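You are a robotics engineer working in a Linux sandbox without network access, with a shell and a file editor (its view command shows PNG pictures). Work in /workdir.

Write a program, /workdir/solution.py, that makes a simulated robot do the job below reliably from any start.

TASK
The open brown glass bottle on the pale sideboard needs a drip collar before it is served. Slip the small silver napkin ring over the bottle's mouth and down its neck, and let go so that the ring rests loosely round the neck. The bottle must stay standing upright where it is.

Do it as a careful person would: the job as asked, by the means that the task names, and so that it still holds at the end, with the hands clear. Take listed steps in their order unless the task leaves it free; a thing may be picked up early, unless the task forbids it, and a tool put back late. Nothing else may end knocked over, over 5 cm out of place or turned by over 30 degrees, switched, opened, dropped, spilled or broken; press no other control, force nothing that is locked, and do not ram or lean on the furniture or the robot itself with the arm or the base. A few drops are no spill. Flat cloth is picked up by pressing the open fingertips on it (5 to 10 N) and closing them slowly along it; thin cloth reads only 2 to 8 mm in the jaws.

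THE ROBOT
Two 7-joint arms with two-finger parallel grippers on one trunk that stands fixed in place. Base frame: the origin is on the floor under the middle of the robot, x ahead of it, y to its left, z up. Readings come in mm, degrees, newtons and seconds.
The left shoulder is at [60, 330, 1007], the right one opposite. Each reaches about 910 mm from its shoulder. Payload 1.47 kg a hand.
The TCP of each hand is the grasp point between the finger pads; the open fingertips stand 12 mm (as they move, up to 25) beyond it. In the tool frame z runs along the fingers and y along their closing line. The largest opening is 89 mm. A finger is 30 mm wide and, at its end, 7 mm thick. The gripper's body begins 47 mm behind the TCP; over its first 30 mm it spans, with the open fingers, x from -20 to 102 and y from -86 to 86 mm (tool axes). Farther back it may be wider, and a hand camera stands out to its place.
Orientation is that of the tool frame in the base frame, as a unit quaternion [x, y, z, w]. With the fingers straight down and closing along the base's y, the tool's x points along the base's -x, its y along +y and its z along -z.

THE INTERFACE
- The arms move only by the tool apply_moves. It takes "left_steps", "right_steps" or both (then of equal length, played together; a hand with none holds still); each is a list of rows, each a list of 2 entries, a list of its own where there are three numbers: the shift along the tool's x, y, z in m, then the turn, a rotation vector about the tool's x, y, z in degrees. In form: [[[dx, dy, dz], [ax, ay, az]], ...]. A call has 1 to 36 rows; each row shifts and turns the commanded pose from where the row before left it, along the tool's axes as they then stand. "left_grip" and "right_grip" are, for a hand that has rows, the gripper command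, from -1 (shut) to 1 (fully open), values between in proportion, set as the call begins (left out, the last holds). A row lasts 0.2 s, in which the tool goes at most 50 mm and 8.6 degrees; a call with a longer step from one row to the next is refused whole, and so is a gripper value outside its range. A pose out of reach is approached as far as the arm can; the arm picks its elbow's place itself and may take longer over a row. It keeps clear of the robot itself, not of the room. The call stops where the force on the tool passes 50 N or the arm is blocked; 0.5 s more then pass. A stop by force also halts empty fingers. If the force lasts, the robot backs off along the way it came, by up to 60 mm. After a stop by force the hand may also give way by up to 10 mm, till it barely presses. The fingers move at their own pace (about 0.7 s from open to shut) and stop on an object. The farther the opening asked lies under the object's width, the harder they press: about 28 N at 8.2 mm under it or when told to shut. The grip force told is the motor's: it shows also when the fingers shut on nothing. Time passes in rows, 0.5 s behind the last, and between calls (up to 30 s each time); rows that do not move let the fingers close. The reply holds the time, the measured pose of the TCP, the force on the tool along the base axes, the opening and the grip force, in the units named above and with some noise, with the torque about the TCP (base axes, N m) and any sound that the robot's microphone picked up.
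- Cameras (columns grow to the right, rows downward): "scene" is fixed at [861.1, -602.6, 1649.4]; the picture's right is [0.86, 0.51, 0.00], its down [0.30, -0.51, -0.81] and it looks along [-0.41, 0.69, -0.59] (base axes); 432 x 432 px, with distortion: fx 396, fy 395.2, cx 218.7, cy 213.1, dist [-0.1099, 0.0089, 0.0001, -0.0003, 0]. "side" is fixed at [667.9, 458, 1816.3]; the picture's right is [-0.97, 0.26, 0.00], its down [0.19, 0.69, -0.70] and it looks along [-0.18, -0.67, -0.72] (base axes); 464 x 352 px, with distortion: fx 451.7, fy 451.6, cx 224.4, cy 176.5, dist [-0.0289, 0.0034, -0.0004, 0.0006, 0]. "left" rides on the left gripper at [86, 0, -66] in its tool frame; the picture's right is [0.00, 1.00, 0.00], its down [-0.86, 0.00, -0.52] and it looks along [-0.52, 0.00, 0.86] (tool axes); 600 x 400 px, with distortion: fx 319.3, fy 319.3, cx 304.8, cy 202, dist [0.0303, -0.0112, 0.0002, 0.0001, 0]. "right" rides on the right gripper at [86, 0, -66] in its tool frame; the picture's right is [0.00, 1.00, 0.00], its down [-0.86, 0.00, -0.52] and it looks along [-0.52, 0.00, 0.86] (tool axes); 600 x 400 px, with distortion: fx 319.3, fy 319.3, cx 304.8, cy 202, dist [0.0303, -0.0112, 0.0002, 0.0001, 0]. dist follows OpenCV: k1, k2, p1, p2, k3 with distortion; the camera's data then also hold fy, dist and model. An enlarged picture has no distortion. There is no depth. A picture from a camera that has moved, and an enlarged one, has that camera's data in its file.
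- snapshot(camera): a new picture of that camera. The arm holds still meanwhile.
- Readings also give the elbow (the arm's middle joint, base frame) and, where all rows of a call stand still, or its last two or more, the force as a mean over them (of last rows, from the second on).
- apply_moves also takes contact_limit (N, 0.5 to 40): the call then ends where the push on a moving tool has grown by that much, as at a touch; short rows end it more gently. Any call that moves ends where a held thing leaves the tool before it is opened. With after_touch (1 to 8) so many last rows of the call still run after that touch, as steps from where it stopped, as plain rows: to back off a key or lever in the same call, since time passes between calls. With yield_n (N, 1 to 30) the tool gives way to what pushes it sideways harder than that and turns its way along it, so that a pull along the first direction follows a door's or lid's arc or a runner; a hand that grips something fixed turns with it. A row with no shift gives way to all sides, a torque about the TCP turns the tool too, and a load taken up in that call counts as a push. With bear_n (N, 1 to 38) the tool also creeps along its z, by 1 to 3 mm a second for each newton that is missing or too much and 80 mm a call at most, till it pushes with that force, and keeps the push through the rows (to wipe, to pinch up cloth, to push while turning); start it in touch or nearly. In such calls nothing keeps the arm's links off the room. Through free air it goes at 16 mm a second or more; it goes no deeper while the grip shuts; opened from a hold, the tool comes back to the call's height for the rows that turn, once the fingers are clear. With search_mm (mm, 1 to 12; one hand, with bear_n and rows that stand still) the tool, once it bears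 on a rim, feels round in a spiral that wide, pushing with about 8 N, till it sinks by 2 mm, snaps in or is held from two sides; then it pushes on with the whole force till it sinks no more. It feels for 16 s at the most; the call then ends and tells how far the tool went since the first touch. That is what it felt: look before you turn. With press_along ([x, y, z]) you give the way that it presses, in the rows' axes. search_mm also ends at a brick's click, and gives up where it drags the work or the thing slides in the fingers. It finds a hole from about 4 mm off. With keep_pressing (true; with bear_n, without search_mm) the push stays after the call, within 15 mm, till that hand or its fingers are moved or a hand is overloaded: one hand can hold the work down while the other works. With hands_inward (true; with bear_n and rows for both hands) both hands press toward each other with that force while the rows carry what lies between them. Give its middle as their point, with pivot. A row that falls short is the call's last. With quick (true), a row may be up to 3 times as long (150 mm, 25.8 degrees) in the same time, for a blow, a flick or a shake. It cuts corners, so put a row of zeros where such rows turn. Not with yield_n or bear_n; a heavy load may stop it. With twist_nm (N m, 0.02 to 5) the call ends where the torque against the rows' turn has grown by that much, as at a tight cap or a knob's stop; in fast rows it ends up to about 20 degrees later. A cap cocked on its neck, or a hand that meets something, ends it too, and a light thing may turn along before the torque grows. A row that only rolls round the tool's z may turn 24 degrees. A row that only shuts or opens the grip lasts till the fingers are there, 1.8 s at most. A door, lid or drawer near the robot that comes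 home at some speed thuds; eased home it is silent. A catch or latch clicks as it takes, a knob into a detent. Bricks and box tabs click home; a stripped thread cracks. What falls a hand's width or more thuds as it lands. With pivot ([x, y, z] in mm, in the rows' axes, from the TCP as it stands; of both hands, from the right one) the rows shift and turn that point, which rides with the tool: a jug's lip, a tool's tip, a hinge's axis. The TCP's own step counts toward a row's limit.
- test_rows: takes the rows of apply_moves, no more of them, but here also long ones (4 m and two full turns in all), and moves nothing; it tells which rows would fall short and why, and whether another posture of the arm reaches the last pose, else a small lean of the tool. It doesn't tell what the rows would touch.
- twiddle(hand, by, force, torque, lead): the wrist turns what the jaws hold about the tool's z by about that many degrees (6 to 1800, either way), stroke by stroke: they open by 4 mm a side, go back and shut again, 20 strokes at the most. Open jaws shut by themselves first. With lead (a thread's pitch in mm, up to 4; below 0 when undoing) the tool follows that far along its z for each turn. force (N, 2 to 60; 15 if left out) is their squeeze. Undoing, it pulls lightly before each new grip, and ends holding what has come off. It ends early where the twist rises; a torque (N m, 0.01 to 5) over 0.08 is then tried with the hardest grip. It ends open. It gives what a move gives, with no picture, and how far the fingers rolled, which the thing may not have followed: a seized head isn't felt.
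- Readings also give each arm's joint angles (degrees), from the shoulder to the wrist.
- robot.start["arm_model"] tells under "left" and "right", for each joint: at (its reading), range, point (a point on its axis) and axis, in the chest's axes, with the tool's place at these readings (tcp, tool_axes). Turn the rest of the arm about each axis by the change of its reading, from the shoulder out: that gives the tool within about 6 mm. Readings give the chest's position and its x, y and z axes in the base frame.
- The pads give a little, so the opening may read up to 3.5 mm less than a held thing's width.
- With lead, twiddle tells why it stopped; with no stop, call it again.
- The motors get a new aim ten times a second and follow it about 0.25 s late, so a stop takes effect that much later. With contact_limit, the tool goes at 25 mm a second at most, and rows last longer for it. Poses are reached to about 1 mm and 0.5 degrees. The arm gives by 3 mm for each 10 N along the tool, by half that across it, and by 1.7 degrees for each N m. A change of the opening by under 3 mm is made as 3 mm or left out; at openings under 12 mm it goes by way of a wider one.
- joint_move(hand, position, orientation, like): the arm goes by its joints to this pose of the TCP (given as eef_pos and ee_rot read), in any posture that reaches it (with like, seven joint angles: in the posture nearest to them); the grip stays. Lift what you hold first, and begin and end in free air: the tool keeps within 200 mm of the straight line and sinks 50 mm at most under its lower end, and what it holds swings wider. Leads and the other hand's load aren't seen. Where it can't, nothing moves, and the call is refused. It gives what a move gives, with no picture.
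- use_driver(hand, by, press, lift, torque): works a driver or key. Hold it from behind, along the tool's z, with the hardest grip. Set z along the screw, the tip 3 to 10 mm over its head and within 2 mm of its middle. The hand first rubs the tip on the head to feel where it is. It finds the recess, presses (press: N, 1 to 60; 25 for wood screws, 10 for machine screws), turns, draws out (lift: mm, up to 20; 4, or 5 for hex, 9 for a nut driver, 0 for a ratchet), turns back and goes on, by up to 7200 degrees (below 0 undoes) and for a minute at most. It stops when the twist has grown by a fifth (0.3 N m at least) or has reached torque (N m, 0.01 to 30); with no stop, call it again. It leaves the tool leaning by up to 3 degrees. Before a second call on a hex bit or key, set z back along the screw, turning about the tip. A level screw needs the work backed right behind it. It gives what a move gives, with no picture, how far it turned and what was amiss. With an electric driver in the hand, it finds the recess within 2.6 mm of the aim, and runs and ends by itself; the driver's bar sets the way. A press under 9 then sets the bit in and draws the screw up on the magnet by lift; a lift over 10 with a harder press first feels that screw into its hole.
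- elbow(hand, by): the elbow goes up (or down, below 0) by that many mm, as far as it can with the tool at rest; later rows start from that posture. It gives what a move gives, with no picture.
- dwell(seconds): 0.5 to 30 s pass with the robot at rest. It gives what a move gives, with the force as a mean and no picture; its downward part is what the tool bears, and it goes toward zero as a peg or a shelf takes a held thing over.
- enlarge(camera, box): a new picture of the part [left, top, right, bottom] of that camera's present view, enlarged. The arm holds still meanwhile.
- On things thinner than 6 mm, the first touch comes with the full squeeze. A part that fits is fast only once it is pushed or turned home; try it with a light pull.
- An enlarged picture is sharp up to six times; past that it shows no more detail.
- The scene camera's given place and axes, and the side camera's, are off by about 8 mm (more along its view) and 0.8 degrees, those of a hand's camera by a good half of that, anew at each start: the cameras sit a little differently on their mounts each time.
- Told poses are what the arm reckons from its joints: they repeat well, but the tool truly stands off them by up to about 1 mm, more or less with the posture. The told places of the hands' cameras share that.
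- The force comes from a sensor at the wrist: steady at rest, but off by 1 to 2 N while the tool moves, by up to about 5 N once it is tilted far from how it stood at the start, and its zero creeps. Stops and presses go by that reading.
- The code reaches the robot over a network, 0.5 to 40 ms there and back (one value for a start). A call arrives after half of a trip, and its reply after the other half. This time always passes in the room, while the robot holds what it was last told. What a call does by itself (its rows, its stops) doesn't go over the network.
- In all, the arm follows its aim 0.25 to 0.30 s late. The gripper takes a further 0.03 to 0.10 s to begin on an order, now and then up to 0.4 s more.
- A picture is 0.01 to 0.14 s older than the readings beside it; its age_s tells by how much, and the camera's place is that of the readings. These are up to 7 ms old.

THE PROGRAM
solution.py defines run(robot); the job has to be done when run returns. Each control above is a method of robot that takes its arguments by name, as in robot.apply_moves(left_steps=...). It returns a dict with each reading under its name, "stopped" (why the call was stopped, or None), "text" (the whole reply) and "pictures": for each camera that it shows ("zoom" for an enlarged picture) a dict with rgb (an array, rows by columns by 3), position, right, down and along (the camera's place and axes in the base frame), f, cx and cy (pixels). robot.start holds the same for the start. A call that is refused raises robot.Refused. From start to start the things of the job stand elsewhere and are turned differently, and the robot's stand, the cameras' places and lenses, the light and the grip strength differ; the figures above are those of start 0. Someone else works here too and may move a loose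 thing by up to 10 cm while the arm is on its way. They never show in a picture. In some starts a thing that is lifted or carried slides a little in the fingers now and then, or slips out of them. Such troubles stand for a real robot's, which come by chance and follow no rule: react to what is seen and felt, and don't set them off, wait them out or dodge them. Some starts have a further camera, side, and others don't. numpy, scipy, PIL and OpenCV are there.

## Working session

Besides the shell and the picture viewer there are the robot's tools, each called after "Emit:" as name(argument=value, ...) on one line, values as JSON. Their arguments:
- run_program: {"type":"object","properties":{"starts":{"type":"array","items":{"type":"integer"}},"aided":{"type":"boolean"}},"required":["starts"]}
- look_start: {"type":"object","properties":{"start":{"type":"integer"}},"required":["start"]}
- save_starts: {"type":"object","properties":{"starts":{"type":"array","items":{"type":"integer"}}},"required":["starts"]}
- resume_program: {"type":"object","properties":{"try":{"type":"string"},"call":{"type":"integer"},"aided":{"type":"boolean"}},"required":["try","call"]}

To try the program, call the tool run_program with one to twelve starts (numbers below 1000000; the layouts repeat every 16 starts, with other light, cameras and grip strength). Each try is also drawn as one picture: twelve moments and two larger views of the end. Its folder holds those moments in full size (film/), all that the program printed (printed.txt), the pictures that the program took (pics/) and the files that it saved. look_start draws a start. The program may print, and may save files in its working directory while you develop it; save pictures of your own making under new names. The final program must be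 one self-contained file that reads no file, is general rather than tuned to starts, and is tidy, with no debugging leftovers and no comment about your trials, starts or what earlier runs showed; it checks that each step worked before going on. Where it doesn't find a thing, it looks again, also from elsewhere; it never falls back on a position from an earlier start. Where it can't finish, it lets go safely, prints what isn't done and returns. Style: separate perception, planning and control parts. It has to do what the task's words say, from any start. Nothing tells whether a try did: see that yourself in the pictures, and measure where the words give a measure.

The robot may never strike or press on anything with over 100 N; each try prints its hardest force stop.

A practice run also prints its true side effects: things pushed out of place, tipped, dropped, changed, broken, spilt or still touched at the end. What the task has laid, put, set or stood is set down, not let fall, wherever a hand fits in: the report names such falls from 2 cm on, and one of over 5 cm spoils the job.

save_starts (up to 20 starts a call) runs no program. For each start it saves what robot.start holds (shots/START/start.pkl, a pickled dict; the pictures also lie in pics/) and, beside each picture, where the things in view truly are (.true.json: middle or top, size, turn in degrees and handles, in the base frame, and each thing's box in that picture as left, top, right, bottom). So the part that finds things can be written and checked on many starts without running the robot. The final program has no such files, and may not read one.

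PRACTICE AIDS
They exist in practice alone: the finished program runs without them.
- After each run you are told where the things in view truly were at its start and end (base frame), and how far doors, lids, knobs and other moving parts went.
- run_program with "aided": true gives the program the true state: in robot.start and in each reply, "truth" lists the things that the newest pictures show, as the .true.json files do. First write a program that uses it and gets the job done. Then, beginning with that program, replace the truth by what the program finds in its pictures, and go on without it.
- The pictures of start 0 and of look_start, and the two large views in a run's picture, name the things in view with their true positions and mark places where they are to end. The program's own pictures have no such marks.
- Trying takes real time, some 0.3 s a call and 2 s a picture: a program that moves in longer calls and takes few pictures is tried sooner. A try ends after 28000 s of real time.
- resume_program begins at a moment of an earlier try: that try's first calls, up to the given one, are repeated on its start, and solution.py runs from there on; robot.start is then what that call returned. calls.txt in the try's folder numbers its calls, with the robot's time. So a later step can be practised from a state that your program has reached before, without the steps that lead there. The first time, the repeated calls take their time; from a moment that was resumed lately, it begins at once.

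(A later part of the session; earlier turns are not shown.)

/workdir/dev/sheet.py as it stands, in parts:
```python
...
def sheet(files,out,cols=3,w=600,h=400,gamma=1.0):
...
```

Emit:
run_program(starts=[1,2,3,4,5,6,7,8,9,10,11,12], aided=true)

```text
start 1: the program ran to its end; ended at 30 s after 30 calls; force stops 0; side effects: none; picture: runs/003_start1/film.png
truly, at the start (base frame, mm): napkin ring middle [660.0, -110.0, 1033.0], turned -90.0 degrees; uncapped cider bottle middle [720.0, 30.0, 1115.0], turned -90.0 degrees
truly, at the end (base frame, mm): napkin ring middle [720.0, 30.0, 1179.0], turned -81.0 degrees; uncapped cider bottle middle [720.0, 30.0, 1115.0], turned -90.0 degrees; bud vase middle [770.0, 300.0, 1096.0], turned -90.0 degrees; serving tray middle [770.0, 300.0, 1032.0], turned -90.0 degrees; white sideboard napkin drawer middle [687.0, 275.0, 934.0], slid to 0.0 (shut 0.0, open 296.0); music disc middle [870.0, -140.0, 1021.0], turned -90.0 degrees; white sideboard candle drawer middle [687.0, -215.0, 934.0], slid to 0.0 (shut 0.0, open 296.0); music disc middle [710.0, -280.0, 1021.0], turned 47.0 degrees
truly, parts that move: white sideboard candle drawer slides from 0 (shut) to 296 (open) mm: 0 at the start, 0 to 0 on the way, 0 at the end; white sideboard napkin drawer slides from 0 (shut) to 296 (open) mm: 0 at the start, 0 to 0 on the way, 0 at the end
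hand left ['scene', 'right', 'left', 'side']
survey 4.6 gap 88.7 0.1 ring [660.0, -110.0, 1033.0] 0 rel [-140.  183.  439.] bot [ 720.   30. 1115.] 0
far 6.7 gap 88.7 0.1 ring [660.0, -110.0, 1033.0] 0 rel [-145.    1.  259.] bot [ 720.   30. 1115.] 0
near 8.5 gap 88.7 0.1 ring [660.0, -110.0, 1033.0] 0 rel [-54.   0. 100.] bot [ 720.   30. 1115.] 0
hover 10.0 gap 88.7 0.1 ring [660.0, -110.0, 1033.0] 0 rel [-36.  -1.  43.] bot [ 720.   30. 1115.] 0
around 11.6 gap 88.7 0.1 ring [660.0, -110.0, 1033.0] 0 rel [-10.  -0.  15.] bot [ 720.   30. 1115.] 0
grip 13.3 gap 43.2 27.3 ring [660.0, -110.0, 1033.0] 0 rel [-10.   0.  15.] bot [ 720.   30. 1115.] 0
lift 14.7 gap 43.2 27.7 ring [660.0, -110.0, 1083.0] 0 rel [-10.  -0.  15.] bot [ 720.   30. 1115.] 0
high 17.1 gap 43.2 27.8 ring [660.0, -110.0, 1258.0] 1 rel [-10.   0.  15.] bot [ 720.   30. 1115.] 0
before 19.6 gap 42.8 26.8 ring [639.0, 67.0, 1259.0] 1 rel [-11.   0.  14.] bot [ 720.   30. 1115.] 0
over 21.4 gap 42.8 26.3 ring [721.0, 29.0, 1240.0] 0 rel [-11.   1.  13.] bot [ 720.   30. 1115.] 0
over 22.4 gap 42.8 26.9 ring [720.0, 30.0, 1240.0] 0 rel [-11.   1.  14.] bot [ 720.   30. 1115.] 0
half 24.4 gap 42.8 26.2 ring [720.0, 30.0, 1213.0] 0 rel [-11.   0.  14.] bot [ 720.   30. 1115.] 0
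down 27.0 gap 42.8 26.0 ring [720.0, 30.0, 1180.0] 0 rel [-11.  -0.  14.] bot [ 720.   30. 1115.] 0
done 30.4 gap 88.7 0.1 ring [720.0, 30.0, 1179.0] 1 rel [25.  0. 97.] bot [ 720.   30. 1115.] 0

start 2: the program ran to its end; ended at 29 s after 30 calls; force stops 0; side effects: none; picture: runs/003_start2/film.png
truly, at the start (base frame, mm): napkin ring middle [660.0, -60.0, 1033.0], turned -90.0 degrees; uncapped cider bottle middle [720.0, 80.0, 1115.0], turned -90.0 degrees
truly, at the end (base frame, mm): napkin ring middle [720.0, 80.0, 1178.0], turned -78.0 degrees; uncapped cider bottle middle [720.0, 80.0, 1115.0], turned -90.0 degrees; bud vase middle [770.0, 350.0, 1096.0], turned -90.0 degrees; serving tray middle [770.0, 350.0, 1032.0], turned -90.0 degrees; white sideboard napkin drawer middle [687.0, 325.0, 934.0], slid to 0.0 (shut 0.0, open 296.0); music disc middle [870.0, -90.0, 1021.0], turned -90.0 degrees; white sideboard candle drawer middle [687.0, -165.0, 934.0], slid to 0.0 (shut 0.0, open 296.0); music disc middle [710.0, -230.0, 1021.0], turned 47.0 degrees
truly, parts that move: white sideboard candle drawer slides from 0 (shut) to 296 (open) mm: 0 at the start, 0 to 0 on the way, 0 at the end; white sideboard napkin drawer slides from 0 (shut) to 296 (open) mm: 0 at the start, 0 to 0 on the way, 0 at the end
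hand left ['scene', 'right', 'left', 'side']
survey 4.5 gap 88.7 0.0 ring [660.0, -60.0, 1033.0] 0 rel [-147.  134.  425.] bot [ 720.   80. 1115.] 0
far 6.4 gap 88.7 0.2 ring [660.0, -60.0, 1033.0] 0 rel [-148.    0.  257.] bot [ 720.   80. 1115.] 0
near 8.1 gap 88.7 0.0 ring [660.0, -60.0, 1033.0] 0 rel [-55.   1. 101.] bot [ 720.   80. 1115.] 0
hover 9.7 gap 88.7 0.0 ring [660.0, -60.0, 1033.0] 0 rel [-35.  -0.  43.] bot [ 720.   80. 1115.] 0
around 11.2 gap 88.7 0.2 ring [660.0, -60.0, 1033.0] 0 rel [-9. -1. 15.] bot [ 720.   80. 1115.] 0
grip 12.8 gap 42.8 27.9 ring [660.0, -60.0, 1034.0] 0 rel [-9.  0. 15.] bot [ 720.   80. 1115.] 0
lift 14.2 gap 42.8 27.8 ring [660.0, -60.0, 1084.0] 0 rel [-9. -0. 15.] bot [ 720.   80. 1115.] 0
high 16.5 gap 42.8 27.2 ring [660.0, -59.0, 1260.0] 1 rel [-9. -0. 15.] bot [ 720.   80. 1115.] 0
before 18.7 gap 42.8 28.0 ring [639.0, 110.0, 1260.0] 0 rel [-9.  0. 15.] bot [ 720.   80. 1115.] 0
over 20.4 gap 42.8 27.6 ring [718.0, 80.0, 1240.0] 1 rel [-10.   0.  15.] bot [ 720.   80. 1115.] 0
over 21.3 gap 42.8 27.6 ring [720.0, 81.0, 1240.0] 1 rel [-9. -0. 15.] bot [ 720.   80. 1115.] 0
half 23.3 gap 42.8 27.9 ring [720.0, 81.0, 1212.0] 0 rel [-10.  -0.  15.] bot [ 720.   80. 1115.] 0
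down 25.6 gap 42.8 28.0 ring [720.0, 80.0, 1180.0] 0 rel [-9.  0. 15.] bot [ 720.   80. 1115.] 0
done 28.9 gap 88.7 0.0 ring [720.0, 80.0, 1178.0] 1 rel [25.  0. 99.] bot [ 720.   80. 1115.] 0

start 3: the program ran to its end; ended at 30 s after 30 calls; force stops 0; side effects: none; picture: runs/003_start3/film.png
truly, at the start (base frame, mm): napkin ring middle [660.0, -10.0, 1033.0], turned -90.0 degrees; uncapped cider bottle middle [720.0, 130.0, 1115.0], turned -90.0 degrees
truly, at the end (base frame, mm): napkin ring middle [720.0, 130.0, 1179.0], turned -79.0 degrees; uncapped cider bottle middle [720.0, 130.0, 1115.0], turned -90.0 degrees; bud vase middle [770.0, 400.0, 1096.0], turned -90.0 degrees; serving tray middle [770.0, 400.0, 1032.0], turned -90.0 degrees; white sideboard napkin drawer middle [687.0, 375.0, 934.0], slid to 0.0 (shut 0.0, open 296.0); music disc middle [870.0, -40.0, 1021.0], turned -90.0 degrees; white sideboard candle drawer middle [687.0, -115.0, 934.0], slid to 0.0 (shut 0.0, open 296.0); music disc middle [710.0, -180.0, 1021.0], turned 47.0 degrees
truly, parts that move: white sideboard candle drawer slides from 0 (shut) to 296 (open) mm: 0 at the start, 0 to 0 on the way, 0 at the end; white sideboard napkin drawer slides from 0 (shut) to 296 (open) mm: 0 at the start, 0 to 0 on the way, 0 at the end
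hand left ['scene', 'right', 'left', 'side']
survey 4.5 gap 88.8 0.1 ring [660.0, -10.0, 1033.0] 0 rel [-154.   87.  409.] bot [ 720.  130. 1115.] 0
far 6.5 gap 88.8 0.1 ring [660.0, -10.0, 1033.0] 0 rel [-147.    1.  259.] bot [ 720.  130. 1115.] 0
near 8.3 gap 88.8 0.1 ring [660.0, -10.0, 1033.0] 0 rel [-54.   0. 100.] bot [ 720.  130. 1115.] 0
hover 9.6 gap 88.8 0.1 ring [660.0, -10.0, 1033.0] 0 rel [-36.  -0.  44.] bot [ 720.  130. 1115.] 0
around 11.2 gap 88.8 0.0 ring [660.0, -10.0, 1033.0] 0 rel [-10.   0.  14.] bot [ 720.  130. 1115.] 0
grip 12.9 gap 42.0 27.9 ring [660.0, -10.0, 1033.0] 0 rel [-10.   0.  14.] bot [ 720.  130. 1115.] 0
lift 14.3 gap 42.0 28.0 ring [660.0, -11.0, 1083.0] 1 rel [-10.   0.  15.] bot [ 720.  130. 1115.] 0
high 16.7 gap 42.0 27.8 ring [659.0, -10.0, 1259.0] 1 rel [-11.   0.  14.] bot [ 720.  130. 1115.] 0
before 18.9 gap 42.0 27.8 ring [635.0, 155.0, 1258.0] 0 rel [-10.  -0.  14.] bot [ 720.  130. 1115.] 0
over 20.7 gap 42.0 27.8 ring [721.0, 127.0, 1240.0] 0 rel [-11.   0.  14.] bot [ 720.  130. 1115.] 0
over 21.7 gap 42.0 28.0 ring [720.0, 130.0, 1240.0] 0 rel [-10.  -0.  15.] bot [ 720.  130. 1115.] 0
half 23.7 gap 42.0 27.5 ring [720.0, 130.0, 1212.0] 1 rel [-10.   1.  15.] bot [ 720.  130. 1115.] 0
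down 26.1 gap 42.0 27.1 ring [720.0, 130.0, 1180.0] 0 rel [-10.   1.  14.] bot [ 720.  130. 1115.] 0
done 29.6 gap 88.8 0.0 ring [720.0, 130.0, 1179.0] 2 rel [26.  1. 98.] bot [ 720.  130. 1115.] 0

start 4: the program ran to its end; ended at 29 s after 30 calls; force stops 0; side effects: none; picture: runs/003_start4/film.png
truly, at the start (base frame, mm): napkin ring middle [660.0, -160.0, 1033.0], turned -90.0 degrees; uncapped cider bottle middle [720.0, -20.0, 1115.0], turned -90.0 degrees
truly, at the end (base frame, mm): napkin ring middle [719.0, -20.0, 1179.0], turned -84.0 degrees; uncapped cider bottle middle [720.0, -20.0, 1115.0], turned -90.0 degrees; music disc middle [870.0, -190.0, 1021.0], turned -90.0 degrees; music disc middle [710.0, -330.0, 1021.0], turned 47.0 degrees; white sideboard candle drawer middle [687.0, -265.0, 934.0], slid to 0.0 (shut 0.0, open 296.0); bud vase middle [770.0, 250.0, 1096.0], turned -90.0 degrees; serving tray middle [770.0, 250.0, 1032.0], turned -90.0 degrees; white sideboard napkin drawer middle [687.0, 225.0, 934.0], slid to 0.0 (shut 0.0, open 296.0); music disc middle [870.0, -330.0, 1021.0], turned -90.0 degrees
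truly, parts that move: white sideboard candle drawer slides from 0 (shut) to 296 (open) mm: 0 at the start, 0 to 0 on the way, 0 at the end; white sideboard napkin drawer slides from 0 (shut) to 296 (open) mm: 0 at the start, 0 to 0 on the way, 0 at the end
hand right ['scene', 'right', 'left', 'side']
survey 4.5 gap 88.7 0.0 ring [660.0, -160.0, 1033.0] 0 rel [-182.   70.  358.] bot [ 720.  -20. 1115.] 0
far 6.1 gap 88.7 0.1 ring [660.0, -160.0, 1033.0] 0 rel [-149.   -2.  257.] bot [ 720.  -20. 1115.] 0
near 7.9 gap 88.7 0.2 ring [660.0, -160.0, 1033.0] 0 rel [-54.   2. 101.] bot [ 720.  -20. 1115.] 0
hover 9.5 gap 88.7 0.1 ring [660.0, -160.0, 1033.0] 0 rel [-35.  -0.  44.] bot [ 720.  -20. 1115.] 0
around 11.1 gap 88.7 0.0 ring [660.0, -160.0, 1033.0] 0 rel [-10.  -0.  15.] bot [ 720.  -20. 1115.] 0
grip 12.8 gap 42.0 26.3 ring [660.0, -160.0, 1033.0] 0 rel [-10.  -0.  15.] bot [ 720.  -20. 1115.] 0
lift 14.3 gap 42.0 25.0 ring [660.0, -160.0, 1083.0] 0 rel [-10.  -1.  15.] bot [ 720.  -20. 1115.] 0
high 16.7 gap 42.0 25.5 ring [660.0, -160.0, 1259.0] 0 rel [-10.  -0.  14.] bot [ 720.  -20. 1115.] 0
before 18.5 gap 42.0 26.2 ring [641.0, -57.0, 1259.0] 0 rel [-10.   0.  15.] bot [ 720.  -20. 1115.] 0
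over 20.3 gap 42.0 26.0 ring [720.0, -17.0, 1240.0] 1 rel [-10.  -0.  15.] bot [ 720.  -20. 1115.] 0
over 21.2 gap 42.0 25.8 ring [720.0, -21.0, 1241.0] 0 rel [-9.  0. 15.] bot [ 720.  -20. 1115.] 0
half 23.2 gap 42.0 25.4 ring [720.0, -20.0, 1212.0] 0 rel [-9. -0. 15.] bot [ 720.  -20. 1115.] 0
down 25.6 gap 42.0 26.2 ring [719.0, -20.0, 1180.0] 0 rel [-10.  -0.  14.] bot [ 720.  -20. 1115.] 0
done 28.9 gap 88.7 0.1 ring [719.0, -20.0, 1179.0] 2 rel [26. -0. 98.] bot [ 720.  -20. 1115.] 0

start 5: the program ran to its end; ended at 33 s after 36 calls; force stops 0; side effects: open bottle tipped; napkin ring tipped; open bottle was pushed out of place; napkin ring was dropped, not set down; picture: runs/003_start5/film.png
truly, at the start (base frame, mm): napkin ring middle [710.0, -60.0, 1033.0], turned -90.0 degrees; uncapped cider bottle middle [770.0, 80.0, 1115.0], turned -90.0 degrees
truly, at the end (base frame, mm): napkin ring middle [661.0, 98.0, 1040.0], turned -158.0 degrees; uncapped cider bottle middle [885.0, 124.0, 1052.0], turned -70.0 degrees; bud vase middle [820.0, 350.0, 1096.0], turned -90.0 degrees; serving tray middle [820.0, 350.0, 1032.0], turned -90.0 degrees; white sideboard napkin drawer middle [737.0, 325.0, 934.0], slid to 0.0 (shut 0.0, open 296.0); music disc middle [920.0, -90.0, 1021.0], turned -90.0 degrees; white sideboard candle drawer middle [737.0, -165.0, 934.0], slid to 0.0 (shut 0.0, open 296.0); music disc middle [760.0, -230.0, 1021.0], turned 47.0 degrees
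truly, parts that move: white sideboard candle drawer slides from 0 (shut) to 296 (open) mm: 0 at the start, 0 to 0 on the way, 0 at the end; white sideboard napkin drawer slides from 0 (shut) to 296 (open) mm: 0 at the start, 0 to 0 on the way, 0 at the end
hand left ['scene', 'right', 'left', 'side']
survey 4.5 gap 89.0 0.1 ring [710.0, -60.0, 1033.0] 0 rel [-121.  119.  465.] bot [ 770.   80. 1115.] 0
far 6.5 gap 89.0 0.1 ring [710.0, -60.0, 1033.0] 0 rel [-148.   -1.  257.] bot [ 770.   80. 1115.] 0
near 8.3 gap 89.0 0.0 ring [710.0, -60.0, 1033.0] 0 rel [-54.   1. 101.] bot [ 770.   80. 1115.] 0
hover 9.8 gap 89.0 0.1 ring [774.0, 15.0, 1033.0] 0 rel [-27. -97.  58.] bot [ 770.   80. 1115.] 0
near 11.4 gap 89.0 0.1 ring [774.0, 15.0, 1033.0] 0 rel [-54.  -1. 100.] bot [ 778.   98. 1119.] 10
hover 12.7 gap 89.0 0.2 ring [774.0, 15.0, 1033.0] 0 rel [-34.  -0.  43.] bot [ 884.  125. 1052.] 90
around 14.3 gap 89.0 0.1 ring [774.0, 15.0, 1033.0] 0 rel [-11.   0.  15.] bot [ 884.  125. 1052.] 90
grip 16.0 gap 40.6 27.7 ring [775.0, 16.0, 1033.0] 0 rel [-10.  -1.  16.] bot [ 884.  125. 1052.] 90
lift 17.4 gap 40.6 28.0 ring [775.0, 15.0, 1083.0] 0 rel [-10.  -1.  16.] bot [ 884.  125. 1052.] 90
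high 19.8 gap 40.6 28.0 ring [773.0, 15.0, 1258.0] 0 rel [-10.   0.  16.] bot [ 884.  125. 1052.] 90
before 21.9 gap 40.6 27.5 ring [800.0, 146.0, 1258.0] 0 rel [-10.  -0.  15.] bot [ 884.  125. 1052.] 90
over 23.3 gap 40.6 27.5 ring [863.0, 128.0, 1245.0] 0 rel [-10.   0.  15.] bot [ 884.  125. 1052.] 90
over 24.0 gap 40.6 27.6 ring [864.0, 128.0, 1243.0] 0 rel [-11.   1.  15.] bot [ 884.  125. 1052.] 90
over 24.8 gap 40.6 27.7 ring [864.0, 129.0, 1243.0] 0 rel [-10.   0.  15.] bot [ 884.  125. 1052.] 90
half 27.0 gap 40.6 27.9 ring [864.0, 129.0, 1212.0] 0 rel [-11.  -0.  15.] bot [ 884.  125. 1052.] 90
down 29.4 gap 40.6 27.4 ring [865.0, 129.0, 1180.0] 0 rel [-10.  -0.  16.] bot [ 884.  125. 1052.] 90
done 32.7 gap 88.3 0.0 ring [661.0, 98.0, 1040.0] 90 rel [-190.   79.    4.] bot [ 885.  124. 1052.] 90

start 6: the program ran to its end; ended at 31 s after 30 calls; force stops 0; side effects: none; picture: runs/003_start6/film.png
truly, at the start (base frame, mm): napkin ring middle [710.0, -210.0, 1033.0], turned -90.0 degrees; uncapped cider bottle middle [770.0, -70.0, 1115.0], turned -90.0 degrees
truly, at the end (base frame, mm): napkin ring middle [770.0, -70.0, 1179.0], turned -81.0 degrees; uncapped cider bottle middle [770.0, -70.0, 1115.0], turned -90.0 degrees; music disc middle [920.0, -240.0, 1021.0], turned -90.0 degrees; music disc middle [760.0, -380.0, 1021.0], turned 47.0 degrees; white sideboard candle drawer middle [737.0, -315.0, 934.0], slid to 0.0 (shut 0.0, open 296.0); bud vase middle [820.0, 200.0, 1096.0], turned -90.0 degrees; serving tray middle [820.0, 200.0, 1032.0], turned -90.0 degrees; white sideboard napkin drawer middle [737.0, 175.0, 934.0], slid to 0.0 (shut 0.0, open 296.0); music disc middle [920.0, -380.0, 1021.0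], turned -90.0 degrees
truly, parts that move: white sideboard candle drawer slides from 0 (shut) to 296 (open) mm: 0 at the start, 0 to 0 on the way, 0 at the end; white sideboard napkin drawer slides from 0 (shut) to 296 (open) mm: 0 at the start, 0 to 0 on the way, 0 at the end
hand right ['scene', 'right', 'left', 'side']
survey 4.6 gap 88.7 0.2 ring [710.0, -210.0, 1033.0] 0 rel [-169.  134.  384.] bot [ 770.  -70. 1115.] 0
far 6.3 gap 88.7 0.1 ring [710.0, -210.0, 1033.0] 0 rel [-147.   -2.  259.] bot [ 770.  -70. 1115.] 0
near 8.1 gap 88.7 0.1 ring [710.0, -210.0, 1033.0] 0 rel [-54.   1. 101.] bot [ 770.  -70. 1115.] 0
hover 9.8 gap 88.7 0.1 ring [710.0, -210.0, 1033.0] 0 rel [-35.   0.  43.] bot [ 770.  -70. 1115.] 0
around 11.3 gap 88.7 0.0 ring [710.0, -210.0, 1033.0] 0 rel [-10.  -1.  15.] bot [ 770.  -70. 1115.] 0
grip 13.1 gap 43.1 27.6 ring [710.0, -211.0, 1033.0] 0 rel [-10.   0.  15.] bot [ 770.  -70. 1115.] 0
lift 15.3 gap 43.1 28.1 ring [710.0, -209.0, 1083.0] 0 rel [-10.   0.  15.] bot [ 770.  -70. 1115.] 0
high 18.5 gap 43.1 27.7 ring [711.0, -210.0, 1259.0] 0 rel [-10.  -0.  15.] bot [ 770.  -70. 1115.] 0
before 20.2 gap 43.1 27.9 ring [687.0, -99.0, 1258.0] 0 rel [-10.  -0.  15.] bot [ 770.  -70. 1115.] 0
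over 22.0 gap 43.1 27.8 ring [773.0, -68.0, 1240.0] 0 rel [-10.   0.  15.] bot [ 770.  -70. 1115.] 0
over 23.0 gap 43.1 27.6 ring [770.0, -70.0, 1241.0] 0 rel [-9.  0. 15.] bot [ 770.  -70. 1115.] 0
half 25.0 gap 43.1 27.8 ring [770.0, -70.0, 1212.0] 0 rel [-9. -0. 15.] bot [ 770.  -70. 1115.] 0
down 27.3 gap 43.1 28.1 ring [770.0, -70.0, 1180.0] 0 rel [-9.  0. 15.] bot [ 770.  -70. 1115.] 0
done 30.7 gap 88.7 0.1 ring [770.0, -70.0, 1179.0] 2 rel [27.  0. 99.] bot [ 770.  -70. 1115.] 0

start 7: the program ran to its end; ended at 29 s after 30 calls; force stops 0; side effects: none; picture: runs/003_start7/film.png
truly, at the start (base frame, mm): napkin ring middle [560.0, -210.0, 1033.0], turned -90.0 degrees; uncapped cider bottle middle [620.0, -70.0, 1115.0], turned -90.0 degrees; bud vase middle [670.0, 200.0, 1096.0], turned -90.0 degrees; serving tray middle [670.0, 200.0, 1032.0], turned -90.0 degrees; white sideboard napkin drawer middle [587.0, 175.0, 934.0], slid to 0.0 (shut 0.0, open 296.0)
truly, at the end (base frame, mm): napkin ring middle [620.0, -70.0, 1179.0], turned -80.0 degrees; uncapped cider bottle middle [620.0, -70.0, 1115.0], turned -90.0 degrees; music disc middle [770.0, -240.0, 1021.0], turned -90.0 degrees; music disc middle [610.0, -380.0, 1021.0], turned 47.0 degrees; white sideboard candle drawer middle [587.0, -315.0, 934.0], slid to 0.0 (shut 0.0, open 296.0); bud vase middle [670.0, 200.0, 1096.0], turned -90.0 degrees; serving tray middle [670.0, 200.0, 1032.0], turned -90.0 degrees; white sideboard napkin drawer middle [587.0, 175.0, 934.0], slid to 0.0 (shut 0.0, open 296.0); music disc middle [770.0, -380.0, 1021.0], turned -90.0 degrees
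truly, parts that move: white sideboard napkin drawer slides from 0 (shut) to 296 (open) mm: 0 at the start, 0 to 0 on the way, 0 at the end; white sideboard candle drawer slides from 0 (shut) to 296 (open) mm: 0 at the start, 0 to 0 on the way, 0 at the end
hand right ['scene', 'right', 'left', 'side']
survey 4.5 gap 88.8 0.1 ring [560.0, -210.0, 1033.0] 0 rel [-238.   81.  263.] bot [ 620.  -70. 1115.] 0
far 5.9 gap 88.8 0.0 ring [560.0, -210.0, 1033.0] 0 rel [-150.    2.  257.] bot [ 620.  -70. 1115.] 0
near 7.7 gap 88.8 0.0 ring [560.0, -210.0, 1033.0] 0 rel [-53.  -2. 101.] bot [ 620.  -70. 1115.] 0
hover 9.3 gap 88.8 0.1 ring [560.0, -210.0, 1033.0] 0 rel [-35.   1.  43.] bot [ 620.  -70. 1115.] 0
around 10.9 gap 88.8 0.0 ring [560.0, -210.0, 1033.0] 0 rel [-9. -0. 15.] bot [ 620.  -70. 1115.] 0
grip 12.8 gap 42.5 27.8 ring [560.0, -211.0, 1033.0] 0 rel [-10.   1.  15.] bot [ 620.  -70. 1115.] 0
lift 14.2 gap 42.5 27.7 ring [560.0, -211.0, 1083.0] 1 rel [-10.   1.  15.] bot [ 620.  -70. 1115.] 0
high 16.6 gap 42.5 27.8 ring [561.0, -210.0, 1258.0] 1 rel [-10.   0.  16.] bot [ 620.  -70. 1115.] 0
before 18.4 gap 42.5 27.7 ring [542.0, -106.0, 1259.0] 0 rel [-10.   0.  15.] bot [ 620.  -70. 1115.] 0
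over 20.1 gap 42.5 28.0 ring [621.0, -71.0, 1240.0] 0 rel [-10.   1.  15.] bot [ 620.  -70. 1115.] 0
over 21.1 gap 42.5 27.6 ring [619.0, -70.0, 1240.0] 0 rel [-10.   1.  15.] bot [ 620.  -70. 1115.] 0
half 23.1 gap 42.5 28.3 ring [619.0, -70.0, 1212.0] 0 rel [-10.   0.  15.] bot [ 620.  -70. 1115.] 0
down 25.5 gap 42.5 27.7 ring [620.0, -70.0, 1180.0] 1 rel [-10.   0.  16.] bot [ 620.  -70. 1115.] 0
done 28.8 gap 88.3 0.0 ring [620.0, -70.0, 1179.0] 2 rel [ 26.   1. 100.] bot [ 620.  -70. 1115.] 0

start 8: the program ran to its end; ended at 36 s after 44 calls; force stops 0; side effects: napkin ring tipped; picture: runs/003_start8/film.png
truly, at the start (base frame, mm): napkin ring middle [660.0, -60.0, 1033.0], turned -90.0 degrees; uncapped cider bottle middle [720.0, 80.0, 1115.0], turned -90.0 degrees
truly, at the end (base frame, mm): napkin ring middle [738.0, -154.0, 1040.0], turned 143.0 degrees; uncapped cider bottle middle [720.0, 80.0, 1115.0], turned -90.0 degrees; music disc middle [710.0, -230.0, 1021.0], turned 47.0 degrees; white sideboard candle drawer middle [687.0, -165.0, 934.0], slid to 0.0 (shut 0.0, open 296.0); music disc middle [870.0, -90.0, 1021.0], turned -90.0 degrees; music disc middle [870.0, -230.0, 1021.0], turned -90.0 degrees; book middle [693.0, -105.0, 724.0], turned -89.0 degrees; book middle [693.0, -145.0, 716.0], turned -90.0 degrees; book middle [693.0, -63.0, 718.0], turned -91.0 degrees; book middle [693.0, -185.0, 708.0], turned -89.0 degrees; book middle [693.0, -23.0, 723.0], turned -90.0 degrees; book middle [694.0, -227.0, 708.0], turned -90.0 degrees; book middle [693.0, 18.0, 715.0], turned -90.0 degrees; book middle [693.0, 57.0, 716.0], turned -90.0 degrees
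truly, parts that move: white sideboard candle drawer slides from 0 (shut) to 296 (open) mm: 0 at the start, 0 to 0 on the way, 0 at the end; white sideboard napkin drawer slides from 0 (shut) to 296 (open) mm: 0 at the start, 0 to 0 on the way, 0 at the end

near 8.3 gap 88.8 0.0 ring [660.0, -60.0, 1033.0] 0 rel [-55.   0.  99.] bot [ 720.   80. 1115.] 0
hover 9.7 gap 88.8 0.0 ring [660.0, -60.0, 1033.0] 0 rel [-35.  -1.  43.] bot [ 720.   80. 1115.] 0
around 11.3 gap 88.8 0.1 ring [660.0, -60.0, 1033.0] 0 rel [-10.   0.  16.] bot [ 720.   80. 1115.] 0
grip 13.0 gap 42.4 27.7 ring [659.0, -62.0, 1033.0] 0 rel [-10.   2.  16.] bot [ 720.   80. 1115.] 0
lift 14.4 gap 42.4 27.5 ring [660.0, -62.0, 1082.0] 1 rel [-10.   2.  17.] bot [ 720.   80. 1115.] 0
   !! 15.9 ['stopped in row 5 (left hand): the held thing left the tool; the commanded pose is now the measured one']
high 15.9 gap 0.0 22.2 ring [656.0, -74.0, 1034.0] 179 rel [-132.   16.   90.] bot [ 720.   80. 1115.] 0
lost 15.9 gap 0.0 22.2 ring [655.0, -73.0, 1033.0] 180 rel [-133.   15.   89.] bot [ 720.   80. 1115.] 0
far 17.8 gap 88.8 0.1 ring [655.0, -73.0, 1033.0] 180 rel [-147.    0.  259.] bot [ 720.   80. 1115.] 0
near 19.6 gap 88.8 0.1 ring [655.0, -73.0, 1033.0] 180 rel [-54.  -1. 100.] bot [ 720.   80. 1115.] 0
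hover 21.0 gap 88.8 0.1 ring [655.0, -73.0, 1033.0] 180 rel [-35.   0.  44.] bot [ 720.   80. 1115.] 0
around 22.6 gap 88.8 0.0 ring [655.0, -73.0, 1033.0] 180 rel [-11.   1.  15.] bot [ 720.   80. 1115.] 0
grip 24.3 gap 40.3 28.3 ring [655.0, -74.0, 1033.0] 180 rel [-10.   1.  16.] bot [ 720.   80. 1115.] 0
   !! 26.0 ['stopped in row 4 (left hand): the held thing left the tool; the commanded pose is now the measured one']
lift 26.0 gap 5.7 3.1 ring [722.0, -142.0, 1042.0] 88 rel [  2.  19. 117.] bot [ 720.   80. 1115.] 0
lost 26.0 gap 5.7 3.1 ring [724.0, -143.0, 1042.0] 89 rel [  3.  19. 119.] bot [ 720.   80. 1115.] 0
far 28.0 gap 88.8 0.1 ring [732.0, -149.0, 1040.0] 90 rel [-137.   -0.  264.] bot [ 720.   80. 1115.] 0
near 29.9 gap 88.8 0.1 ring [732.0, -149.0, 1040.0] 90 rel [-47.   1.  97.] bot [ 720.   80. 1115.] 0
hover 31.3 gap 88.8 0.0 ring [732.0, -149.0, 1040.0] 90 rel [-30.   0.  39.] bot [ 720.   80. 1115.] 0
around 32.9 gap 88.8 0.0 ring [732.0, -149.0, 1040.0] 90 rel [-3. -1. 12.] bot [ 720.   80. 1115.] 0
grip 34.3 gap 26.0 27.7 ring [731.0, -151.0, 1040.0] 90 rel [-3.  1. 12.] bot [ 720.   80. 1115.] 0
   !! 35.6 ['stopped in row 4 (left hand): the held thing left the tool; the commanded pose is now the measured one']
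lift 35.6 gap 0.0 22.5 ring [738.0, -154.0, 1040.0] 90 rel [-43.   0.  43.] bot [ 720.   80. 1115.] 0
lost 35.6 gap 0.0 22.5 ring [738.0, -154.0, 1040.0] 90 rel [-43.   0.  43.] bot [ 720.   80. 1115.] 0

start 9: the program ran to its end; ended at 30 s after 30 calls; force stops 0; side effects: none; picture: runs/003_start9/film.png
truly, at the start (base frame, mm): napkin ring middle [610.0, -110.0, 1033.0], turned -90.0 degrees; uncapped cider bottle middle [670.0, 30.0, 1115.0], turned -90.0 degrees
truly, at the end (base frame, mm): napkin ring middle [670.0, 30.0, 1179.0], turned -79.0 degrees; uncapped cider bottle middle [670.0, 30.0, 1115.0], turned -90.0 degrees; bud vase middle [720.0, 300.0, 1096.0], turned -90.0 degrees; serving tray middle [720.0, 300.0, 1032.0], turned -90.0 degrees; white sideboard napkin drawer middle [637.0, 275.0, 934.0], slid to 0.0 (shut 0.0, open 296.0); music disc middle [820.0, -140.0, 1021.0], turned -90.0 degrees; white sideboard candle drawer middle [637.0, -215.0, 934.0], slid to 0.0 (shut 0.0, open 296.0); music disc middle [660.0, -280.0, 1021.0], turned 47.0 degrees
truly, parts that move: white sideboard candle drawer slides from 0 (shut) to 296 (open) mm: 0 at the start, 0 to 0 on the way, 0 at the end; white sideboard napkin drawer slides from 0 (shut) to 296 (open) mm: 0 at the start, 0 to 0 on the way, 0 at the end
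hand left ['scene', 'right', 'left', 'side']
survey 4.5 gap 88.8 0.1 ring [610.0, -110.0, 1033.0] 0 rel [-160.  199.  399.] bot [ 670.   30. 1115.] 0
far 6.5 gap 88.8 0.0 ring [610.0, -110.0, 1033.0] 0 rel [-147.    0.  258.] bot [ 670.   30. 1115.] 0
near 8.2 gap 88.8 0.1 ring [610.0, -110.0, 1033.0] 0 rel [-54.  -0. 102.] bot [ 670.   30. 1115.] 0
hover 10.0 gap 88.8 0.1 ring [610.0, -110.0, 1033.0] 0 rel [-35.   0.  43.] bot [ 670.   30. 1115.] 0
around 11.6 gap 88.8 0.0 ring [610.0, -110.0, 1033.0] 0 rel [-10.  -0.  16.] bot [ 670.   30. 1115.] 0
grip 13.3 gap 43.5 27.6 ring [609.0, -111.0, 1033.0] 0 rel [-10.   1.  16.] bot [ 670.   30. 1115.] 0
lift 14.7 gap 43.5 27.6 ring [609.0, -112.0, 1083.0] 1 rel [-10.   1.  16.] bot [ 670.   30. 1115.] 0
high 17.0 gap 43.5 28.1 ring [609.0, -112.0, 1258.0] 1 rel [-9.  1. 16.] bot [ 670.   30. 1115.] 0
before 19.4 gap 43.5 27.4 ring [591.0, 68.0, 1258.0] 0 rel [-10.   1.  15.] bot [ 670.   30. 1115.] 0
over 21.1 gap 43.5 27.7 ring [672.0, 30.0, 1240.0] 0 rel [-9.  1. 16.] bot [ 670.   30. 1115.] 0
over 22.1 gap 43.5 27.3 ring [669.0, 31.0, 1240.0] 1 rel [-10.   1.  16.] bot [ 670.   30. 1115.] 0
half 24.0 gap 43.5 28.5 ring [669.0, 31.0, 1213.0] 0 rel [-10.   1.  15.] bot [ 670.   30. 1115.] 0
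down 26.6 gap 43.5 27.4 ring [669.0, 30.0, 1180.0] 0 rel [-10.   1.  15.] bot [ 670.   30. 1115.] 0
done 29.9 gap 88.8 0.0 ring [670.0, 30.0, 1179.0] 2 rel [ 26.   1. 100.] bot [ 670.   30. 1115.] 0

start 10: the program ran to its end; ended at 30 s after 30 calls; force stops 0; side effects: none; picture: runs/003_start10/film.png
truly, at the start (base frame, mm): napkin ring middle [660.0, -110.0, 1033.0], turned -90.0 degrees; uncapped cider bottle middle [720.0, 30.0, 1115.0], turned -90.0 degrees
truly, at the end (base frame, mm): napkin ring middle [719.0, 30.0, 1178.0], turned -75.0 degrees; uncapped cider bottle middle [720.0, 30.0, 1115.0], turned -90.0 degrees; bud vase middle [770.0, 300.0, 1096.0], turned -90.0 degrees; serving tray middle [770.0, 300.0, 1032.0], turned -90.0 degrees; white sideboard napkin drawer middle [687.0, 275.0, 934.0], slid to 0.0 (shut 0.0, open 296.0); music disc middle [870.0, -140.0, 1021.0], turned -90.0 degrees; white sideboard candle drawer middle [687.0, -215.0, 934.0], slid to 0.0 (shut 0.0, open 296.0); music disc middle [710.0, -280.0, 1021.0], turned 47.0 degrees
truly, parts that move: white sideboard candle drawer slides from 0 (shut) to 296 (open) mm: 0 at the start, 0 to 0 on the way, 0 at the end; white sideboard napkin drawer slides from 0 (shut) to 296 (open) mm: 0 at the start, 0 to 0 on the way, 0 at the end
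hand left ['scene', 'right', 'left', 'side']
survey 4.6 gap 88.7 0.0 ring [660.0, -110.0, 1033.0] 0 rel [-135.  183.  439.] bot [ 720.   30. 1115.] 0
far 6.6 gap 88.7 0.0 ring [660.0, -110.0, 1033.0] 0 rel [-150.    1.  257.] bot [ 720.   30. 1115.] 0
near 8.4 gap 88.7 0.1 ring [660.0, -110.0, 1033.0] 0 rel [-55.  -0. 101.] bot [ 720.   30. 1115.] 0
hover 9.9 gap 88.7 0.1 ring [660.0, -110.0, 1033.0] 0 rel [-35.  -1.  43.] bot [ 720.   30. 1115.] 0
around 11.5 gap 88.7 0.1 ring [660.0, -110.0, 1033.0] 0 rel [-10.   1.  14.] bot [ 720.   30. 1115.] 0
grip 13.2 gap 43.1 28.1 ring [660.0, -109.0, 1033.0] 0 rel [-10.  -1.  14.] bot [ 720.   30. 1115.] 0
lift 14.6 gap 43.1 27.6 ring [661.0, -109.0, 1083.0] 1 rel [-10.  -1.  15.] bot [ 720.   30. 1115.] 0
high 17.0 gap 43.1 27.6 ring [661.0, -109.0, 1259.0] 0 rel [-10.  -1.  15.] bot [ 720.   30. 1115.] 0
before 19.3 gap 43.1 27.8 ring [641.0, 67.0, 1259.0] 0 rel [-9. -0. 15.] bot [ 720.   30. 1115.] 0
over 21.1 gap 43.1 27.5 ring [722.0, 29.0, 1240.0] 0 rel [-9. -1. 14.] bot [ 720.   30. 1115.] 0
over 22.1 gap 43.1 27.6 ring [719.0, 29.0, 1240.0] 0 rel [-9.  0. 14.] bot [ 720.   30. 1115.] 0
half 24.1 gap 43.1 28.0 ring [719.0, 29.0, 1212.0] 0 rel [-10.  -0.  15.] bot [ 720.   30. 1115.] 0
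down 26.4 gap 43.1 28.0 ring [719.0, 30.0, 1180.0] 0 rel [-10.  -0.  15.] bot [ 720.   30. 1115.] 0
done 29.8 gap 88.7 0.1 ring [719.0, 30.0, 1178.0] 3 rel [24. -1. 98.] bot [ 720.   30. 1115.] 0

start 11: the program ran to its end; ended at 29 s after 30 calls; force stops 0; side effects: none; picture: runs/003_start11/film.png
truly, at the start (base frame, mm): napkin ring middle [610.0, -160.0, 1033.0], turned -90.0 degrees; uncapped cider bottle middle [670.0, -20.0, 1115.0], turned -90.0 degrees
truly, at the end (base frame, mm): napkin ring middle [670.0, -20.0, 1179.0], turned -85.0 degrees; uncapped cider bottle middle [670.0, -20.0, 1115.0], turned -90.0 degrees; music disc middle [820.0, -190.0, 1021.0], turned -90.0 degrees; music disc middle [660.0, -330.0, 1021.0], turned 47.0 degrees; white sideboard candle drawer middle [637.0, -265.0, 934.0], slid to 0.0 (shut 0.0, open 296.0); bud vase middle [720.0, 250.0, 1096.0], turned -90.0 degrees; serving tray middle [720.0, 250.0, 1032.0], turned -90.0 degrees; white sideboard napkin drawer middle [637.0, 225.0, 934.0], slid to 0.0 (shut 0.0, open 296.0); music disc middle [820.0, -330.0, 1021.0], turned -90.0 degrees
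truly, parts that move: white sideboard candle drawer slides from 0 (shut) to 296 (open) mm: 0 at the start, 0 to 0 on the way, 0 at the end; white sideboard napkin drawer slides from 0 (shut) to 296 (open) mm: 0 at the start, 0 to 0 on the way, 0 at the end
hand right ['scene', 'right', 'left', 'side']
survey 4.8 gap 88.8 0.0 ring [610.0, -160.0, 1033.0] 0 rel [-206.   53.  317.] bot [ 670.  -20. 1115.] 0
far 6.2 gap 88.8 0.1 ring [610.0, -160.0, 1033.0] 0 rel [-148.    1.  258.] bot [ 670.  -20. 1115.] 0
near 7.9 gap 88.8 0.1 ring [610.0, -160.0, 1033.0] 0 rel [-54.   1. 100.] bot [ 670.  -20. 1115.] 0
hover 9.3 gap 88.8 0.1 ring [610.0, -160.0, 1033.0] 0 rel [-36.  -1.  44.] bot [ 670.  -20. 1115.] 0
around 10.9 gap 88.8 0.1 ring [610.0, -160.0, 1033.0] 0 rel [-10.  -0.  15.] bot [ 670.  -20. 1115.] 0
grip 12.6 gap 40.8 27.5 ring [611.0, -160.0, 1033.0] 0 rel [-9.  0. 16.] bot [ 670.  -20. 1115.] 0
lift 14.0 gap 40.8 27.9 ring [611.0, -159.0, 1084.0] 0 rel [-9.  0. 16.] bot [ 670.  -20. 1115.] 0
high 16.4 gap 40.8 27.2 ring [611.0, -159.0, 1259.0] 0 rel [-9. -0. 16.] bot [ 670.  -20. 1115.] 0
before 18.2 gap 40.8 27.3 ring [594.0, -59.0, 1258.0] 0 rel [-9.  0. 16.] bot [ 670.  -20. 1115.] 0
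over 19.9 gap 40.8 27.4 ring [672.0, -25.0, 1241.0] 0 rel [-9.  0. 16.] bot [ 670.  -20. 1115.] 0
over 20.9 gap 40.8 27.1 ring [670.0, -20.0, 1240.0] 0 rel [-9. -0. 16.] bot [ 670.  -20. 1115.] 0
half 22.9 gap 40.8 27.9 ring [670.0, -20.0, 1212.0] 1 rel [-9.  0. 16.] bot [ 670.  -20. 1115.] 0
down 25.2 gap 40.8 27.4 ring [670.0, -20.0, 1180.0] 0 rel [-8.  0. 16.] bot [ 670.  -20. 1115.] 0
done 28.6 gap 88.3 0.1 ring [670.0, -20.0, 1179.0] 1 rel [ 27.   0. 100.] bot [ 670.  -20. 1115.] 0

start 12: the program ran to its end; ended at 29 s after 30 calls; force stops 0; side effects: none; picture: runs/003_start12/film.png
truly, at the start (base frame, mm): napkin ring middle [710.0, -160.0, 1033.0], turned -90.0 degrees; uncapped cider bottle middle [770.0, -20.0, 1115.0], turned -90.0 degrees
truly, at the end (base frame, mm): napkin ring middle [770.0, -19.0, 1179.0], turned -84.0 degrees; uncapped cider bottle middle [770.0, -20.0, 1115.0], turned -90.0 degrees; music disc middle [920.0, -190.0, 1021.0], turned -90.0 degrees; music disc middle [760.0, -330.0, 1021.0], turned 47.0 degrees; white sideboard candle drawer middle [737.0, -265.0, 934.0], slid to 0.0 (shut 0.0, open 296.0); bud vase middle [820.0, 250.0, 1096.0], turned -90.0 degrees; serving tray middle [820.0, 250.0, 1032.0], turned -90.0 degrees; white sideboard napkin drawer middle [737.0, 225.0, 934.0], slid to 0.0 (shut 0.0, open 296.0); music disc middle [920.0, -330.0, 1021.0], turned -90.0 degrees
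truly, parts that move: white sideboard candle drawer slides from 0 (shut) to 296 (open) mm: 0 at the start, 0 to 0 on the way, 0 at the end; white sideboard napkin drawer slides from 0 (shut) to 296 (open) mm: 0 at the start, 0 to 0 on the way, 0 at the end
hand right ['scene', 'right', 'left', 'side']
survey 4.5 gap 88.8 0.1 ring [710.0, -160.0, 1033.0] 0 rel [-159.   90.  398.] bot [ 770.  -20. 1115.] 0
far 6.1 gap 88.8 0.1 ring [710.0, -160.0, 1033.0] 0 rel [-147.   -1.  258.] bot [ 770.  -20. 1115.] 0
near 7.9 gap 88.8 0.0 ring [710.0, -160.0, 1033.0] 0 rel [-55.   1. 102.] bot [ 770.  -20. 1115.] 0
hover 9.5 gap 88.8 0.0 ring [710.0, -160.0, 1033.0] 0 rel [-35.  -1.  42.] bot [ 770.  -20. 1115.] 0
around 11.0 gap 88.8 0.1 ring [710.0, -160.0, 1033.0] 0 rel [-9.  0. 16.] bot [ 770.  -20. 1115.] 0
grip 13.0 gap 42.0 27.5 ring [710.0, -161.0, 1033.0] 0 rel [-9.  0. 15.] bot [ 770.  -20. 1115.] 0
lift 14.4 gap 42.0 27.7 ring [711.0, -160.0, 1083.0] 0 rel [-9.  0. 16.] bot [ 770.  -20. 1115.] 0
high 16.9 gap 42.0 28.0 ring [711.0, -160.0, 1260.0] 0 rel [-8.  1. 16.] bot [ 770.  -20. 1115.] 0
before 18.7 gap 42.0 27.7 ring [692.0, -56.0, 1259.0] 0 rel [-9.  1. 16.] bot [ 770.  -20. 1115.] 0
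over 20.5 gap 42.0 27.5 ring [767.0, -17.0, 1240.0] 0 rel [-9.  1. 16.] bot [ 770.  -20. 1115.] 0
over 21.5 gap 42.0 27.7 ring [770.0, -20.0, 1240.0] 0 rel [-9.  1. 16.] bot [ 770.  -20. 1115.] 0
half 23.5 gap 42.0 27.5 ring [770.0, -19.0, 1213.0] 0 rel [-9.  1. 16.] bot [ 770.  -20. 1115.] 0
down 26.0 gap 42.0 27.7 ring [770.0, -20.0, 1180.0] 1 rel [-9.  1. 16.] bot [ 770.  -20. 1115.] 0
done 29.4 gap 88.8 0.1 ring [770.0, -19.0, 1179.0] 2 rel [ 28.   1. 100.] bot [ 770.  -20. 1115.] 0
```

```bash
cd /workdir; ls runs/003_start8/pics | grep png | tr '\n' ' '; python3 - <<'EOF'
import pickle,sys
sys.path.insert(0,'dev'); from sheet import sheet
import cv2
L=pickle.load(open('runs/003_start8/log.pkl','rb'))
print([(i,l['tag']) for i,l in enumerate(L)])
L5=pickle.load(open('runs/003_start5/log.pkl','rb'))
sel=[L[i] for i in (9,10,11,19,21,22,23,24)]+[L5[7]]
sheet([l['pic']['rgb'][:,:,::-1].copy() for l in sel],'/tmp/s.png',3,510,340,0.75)
EOF
```

```text
000_left.png 000_right.png 000_scene.png 000_side.png 003_left.png 006_left.png 008_left.png 010_left.png 012_left.png 015_left.png 017_left.png 019_left.png 020_scene.png 022_left.png 024_left.png 026_left.png 029_left.png 031_left.png 033_left.png 034_scene.png 036_left.png 038_left.png 041_left.png 043_left.png 045_left.png 047_left.png 048_scene.png [(0, 'start'), (1, 'start'), (2, 'start'), (3, 'start'), (4, 'survey'), (5, 'far'), (6, 'near'), (7, 'hover'), (8, 'around'), (9, 'grip'), (10, 'lift'), (11, 'high'), (12, 'lost'), (13, 'far'), (14, 'near'), (15, 'hover'), (16, 'around'), (17, 'grip'), (18, 'lift'), (19, 'lost'), (20, 'far'), (21, 'near'), (22, 'hover'), (23, 'around'), (24, 'grip'), (25, 'lift'), (26, 'lost')]
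```

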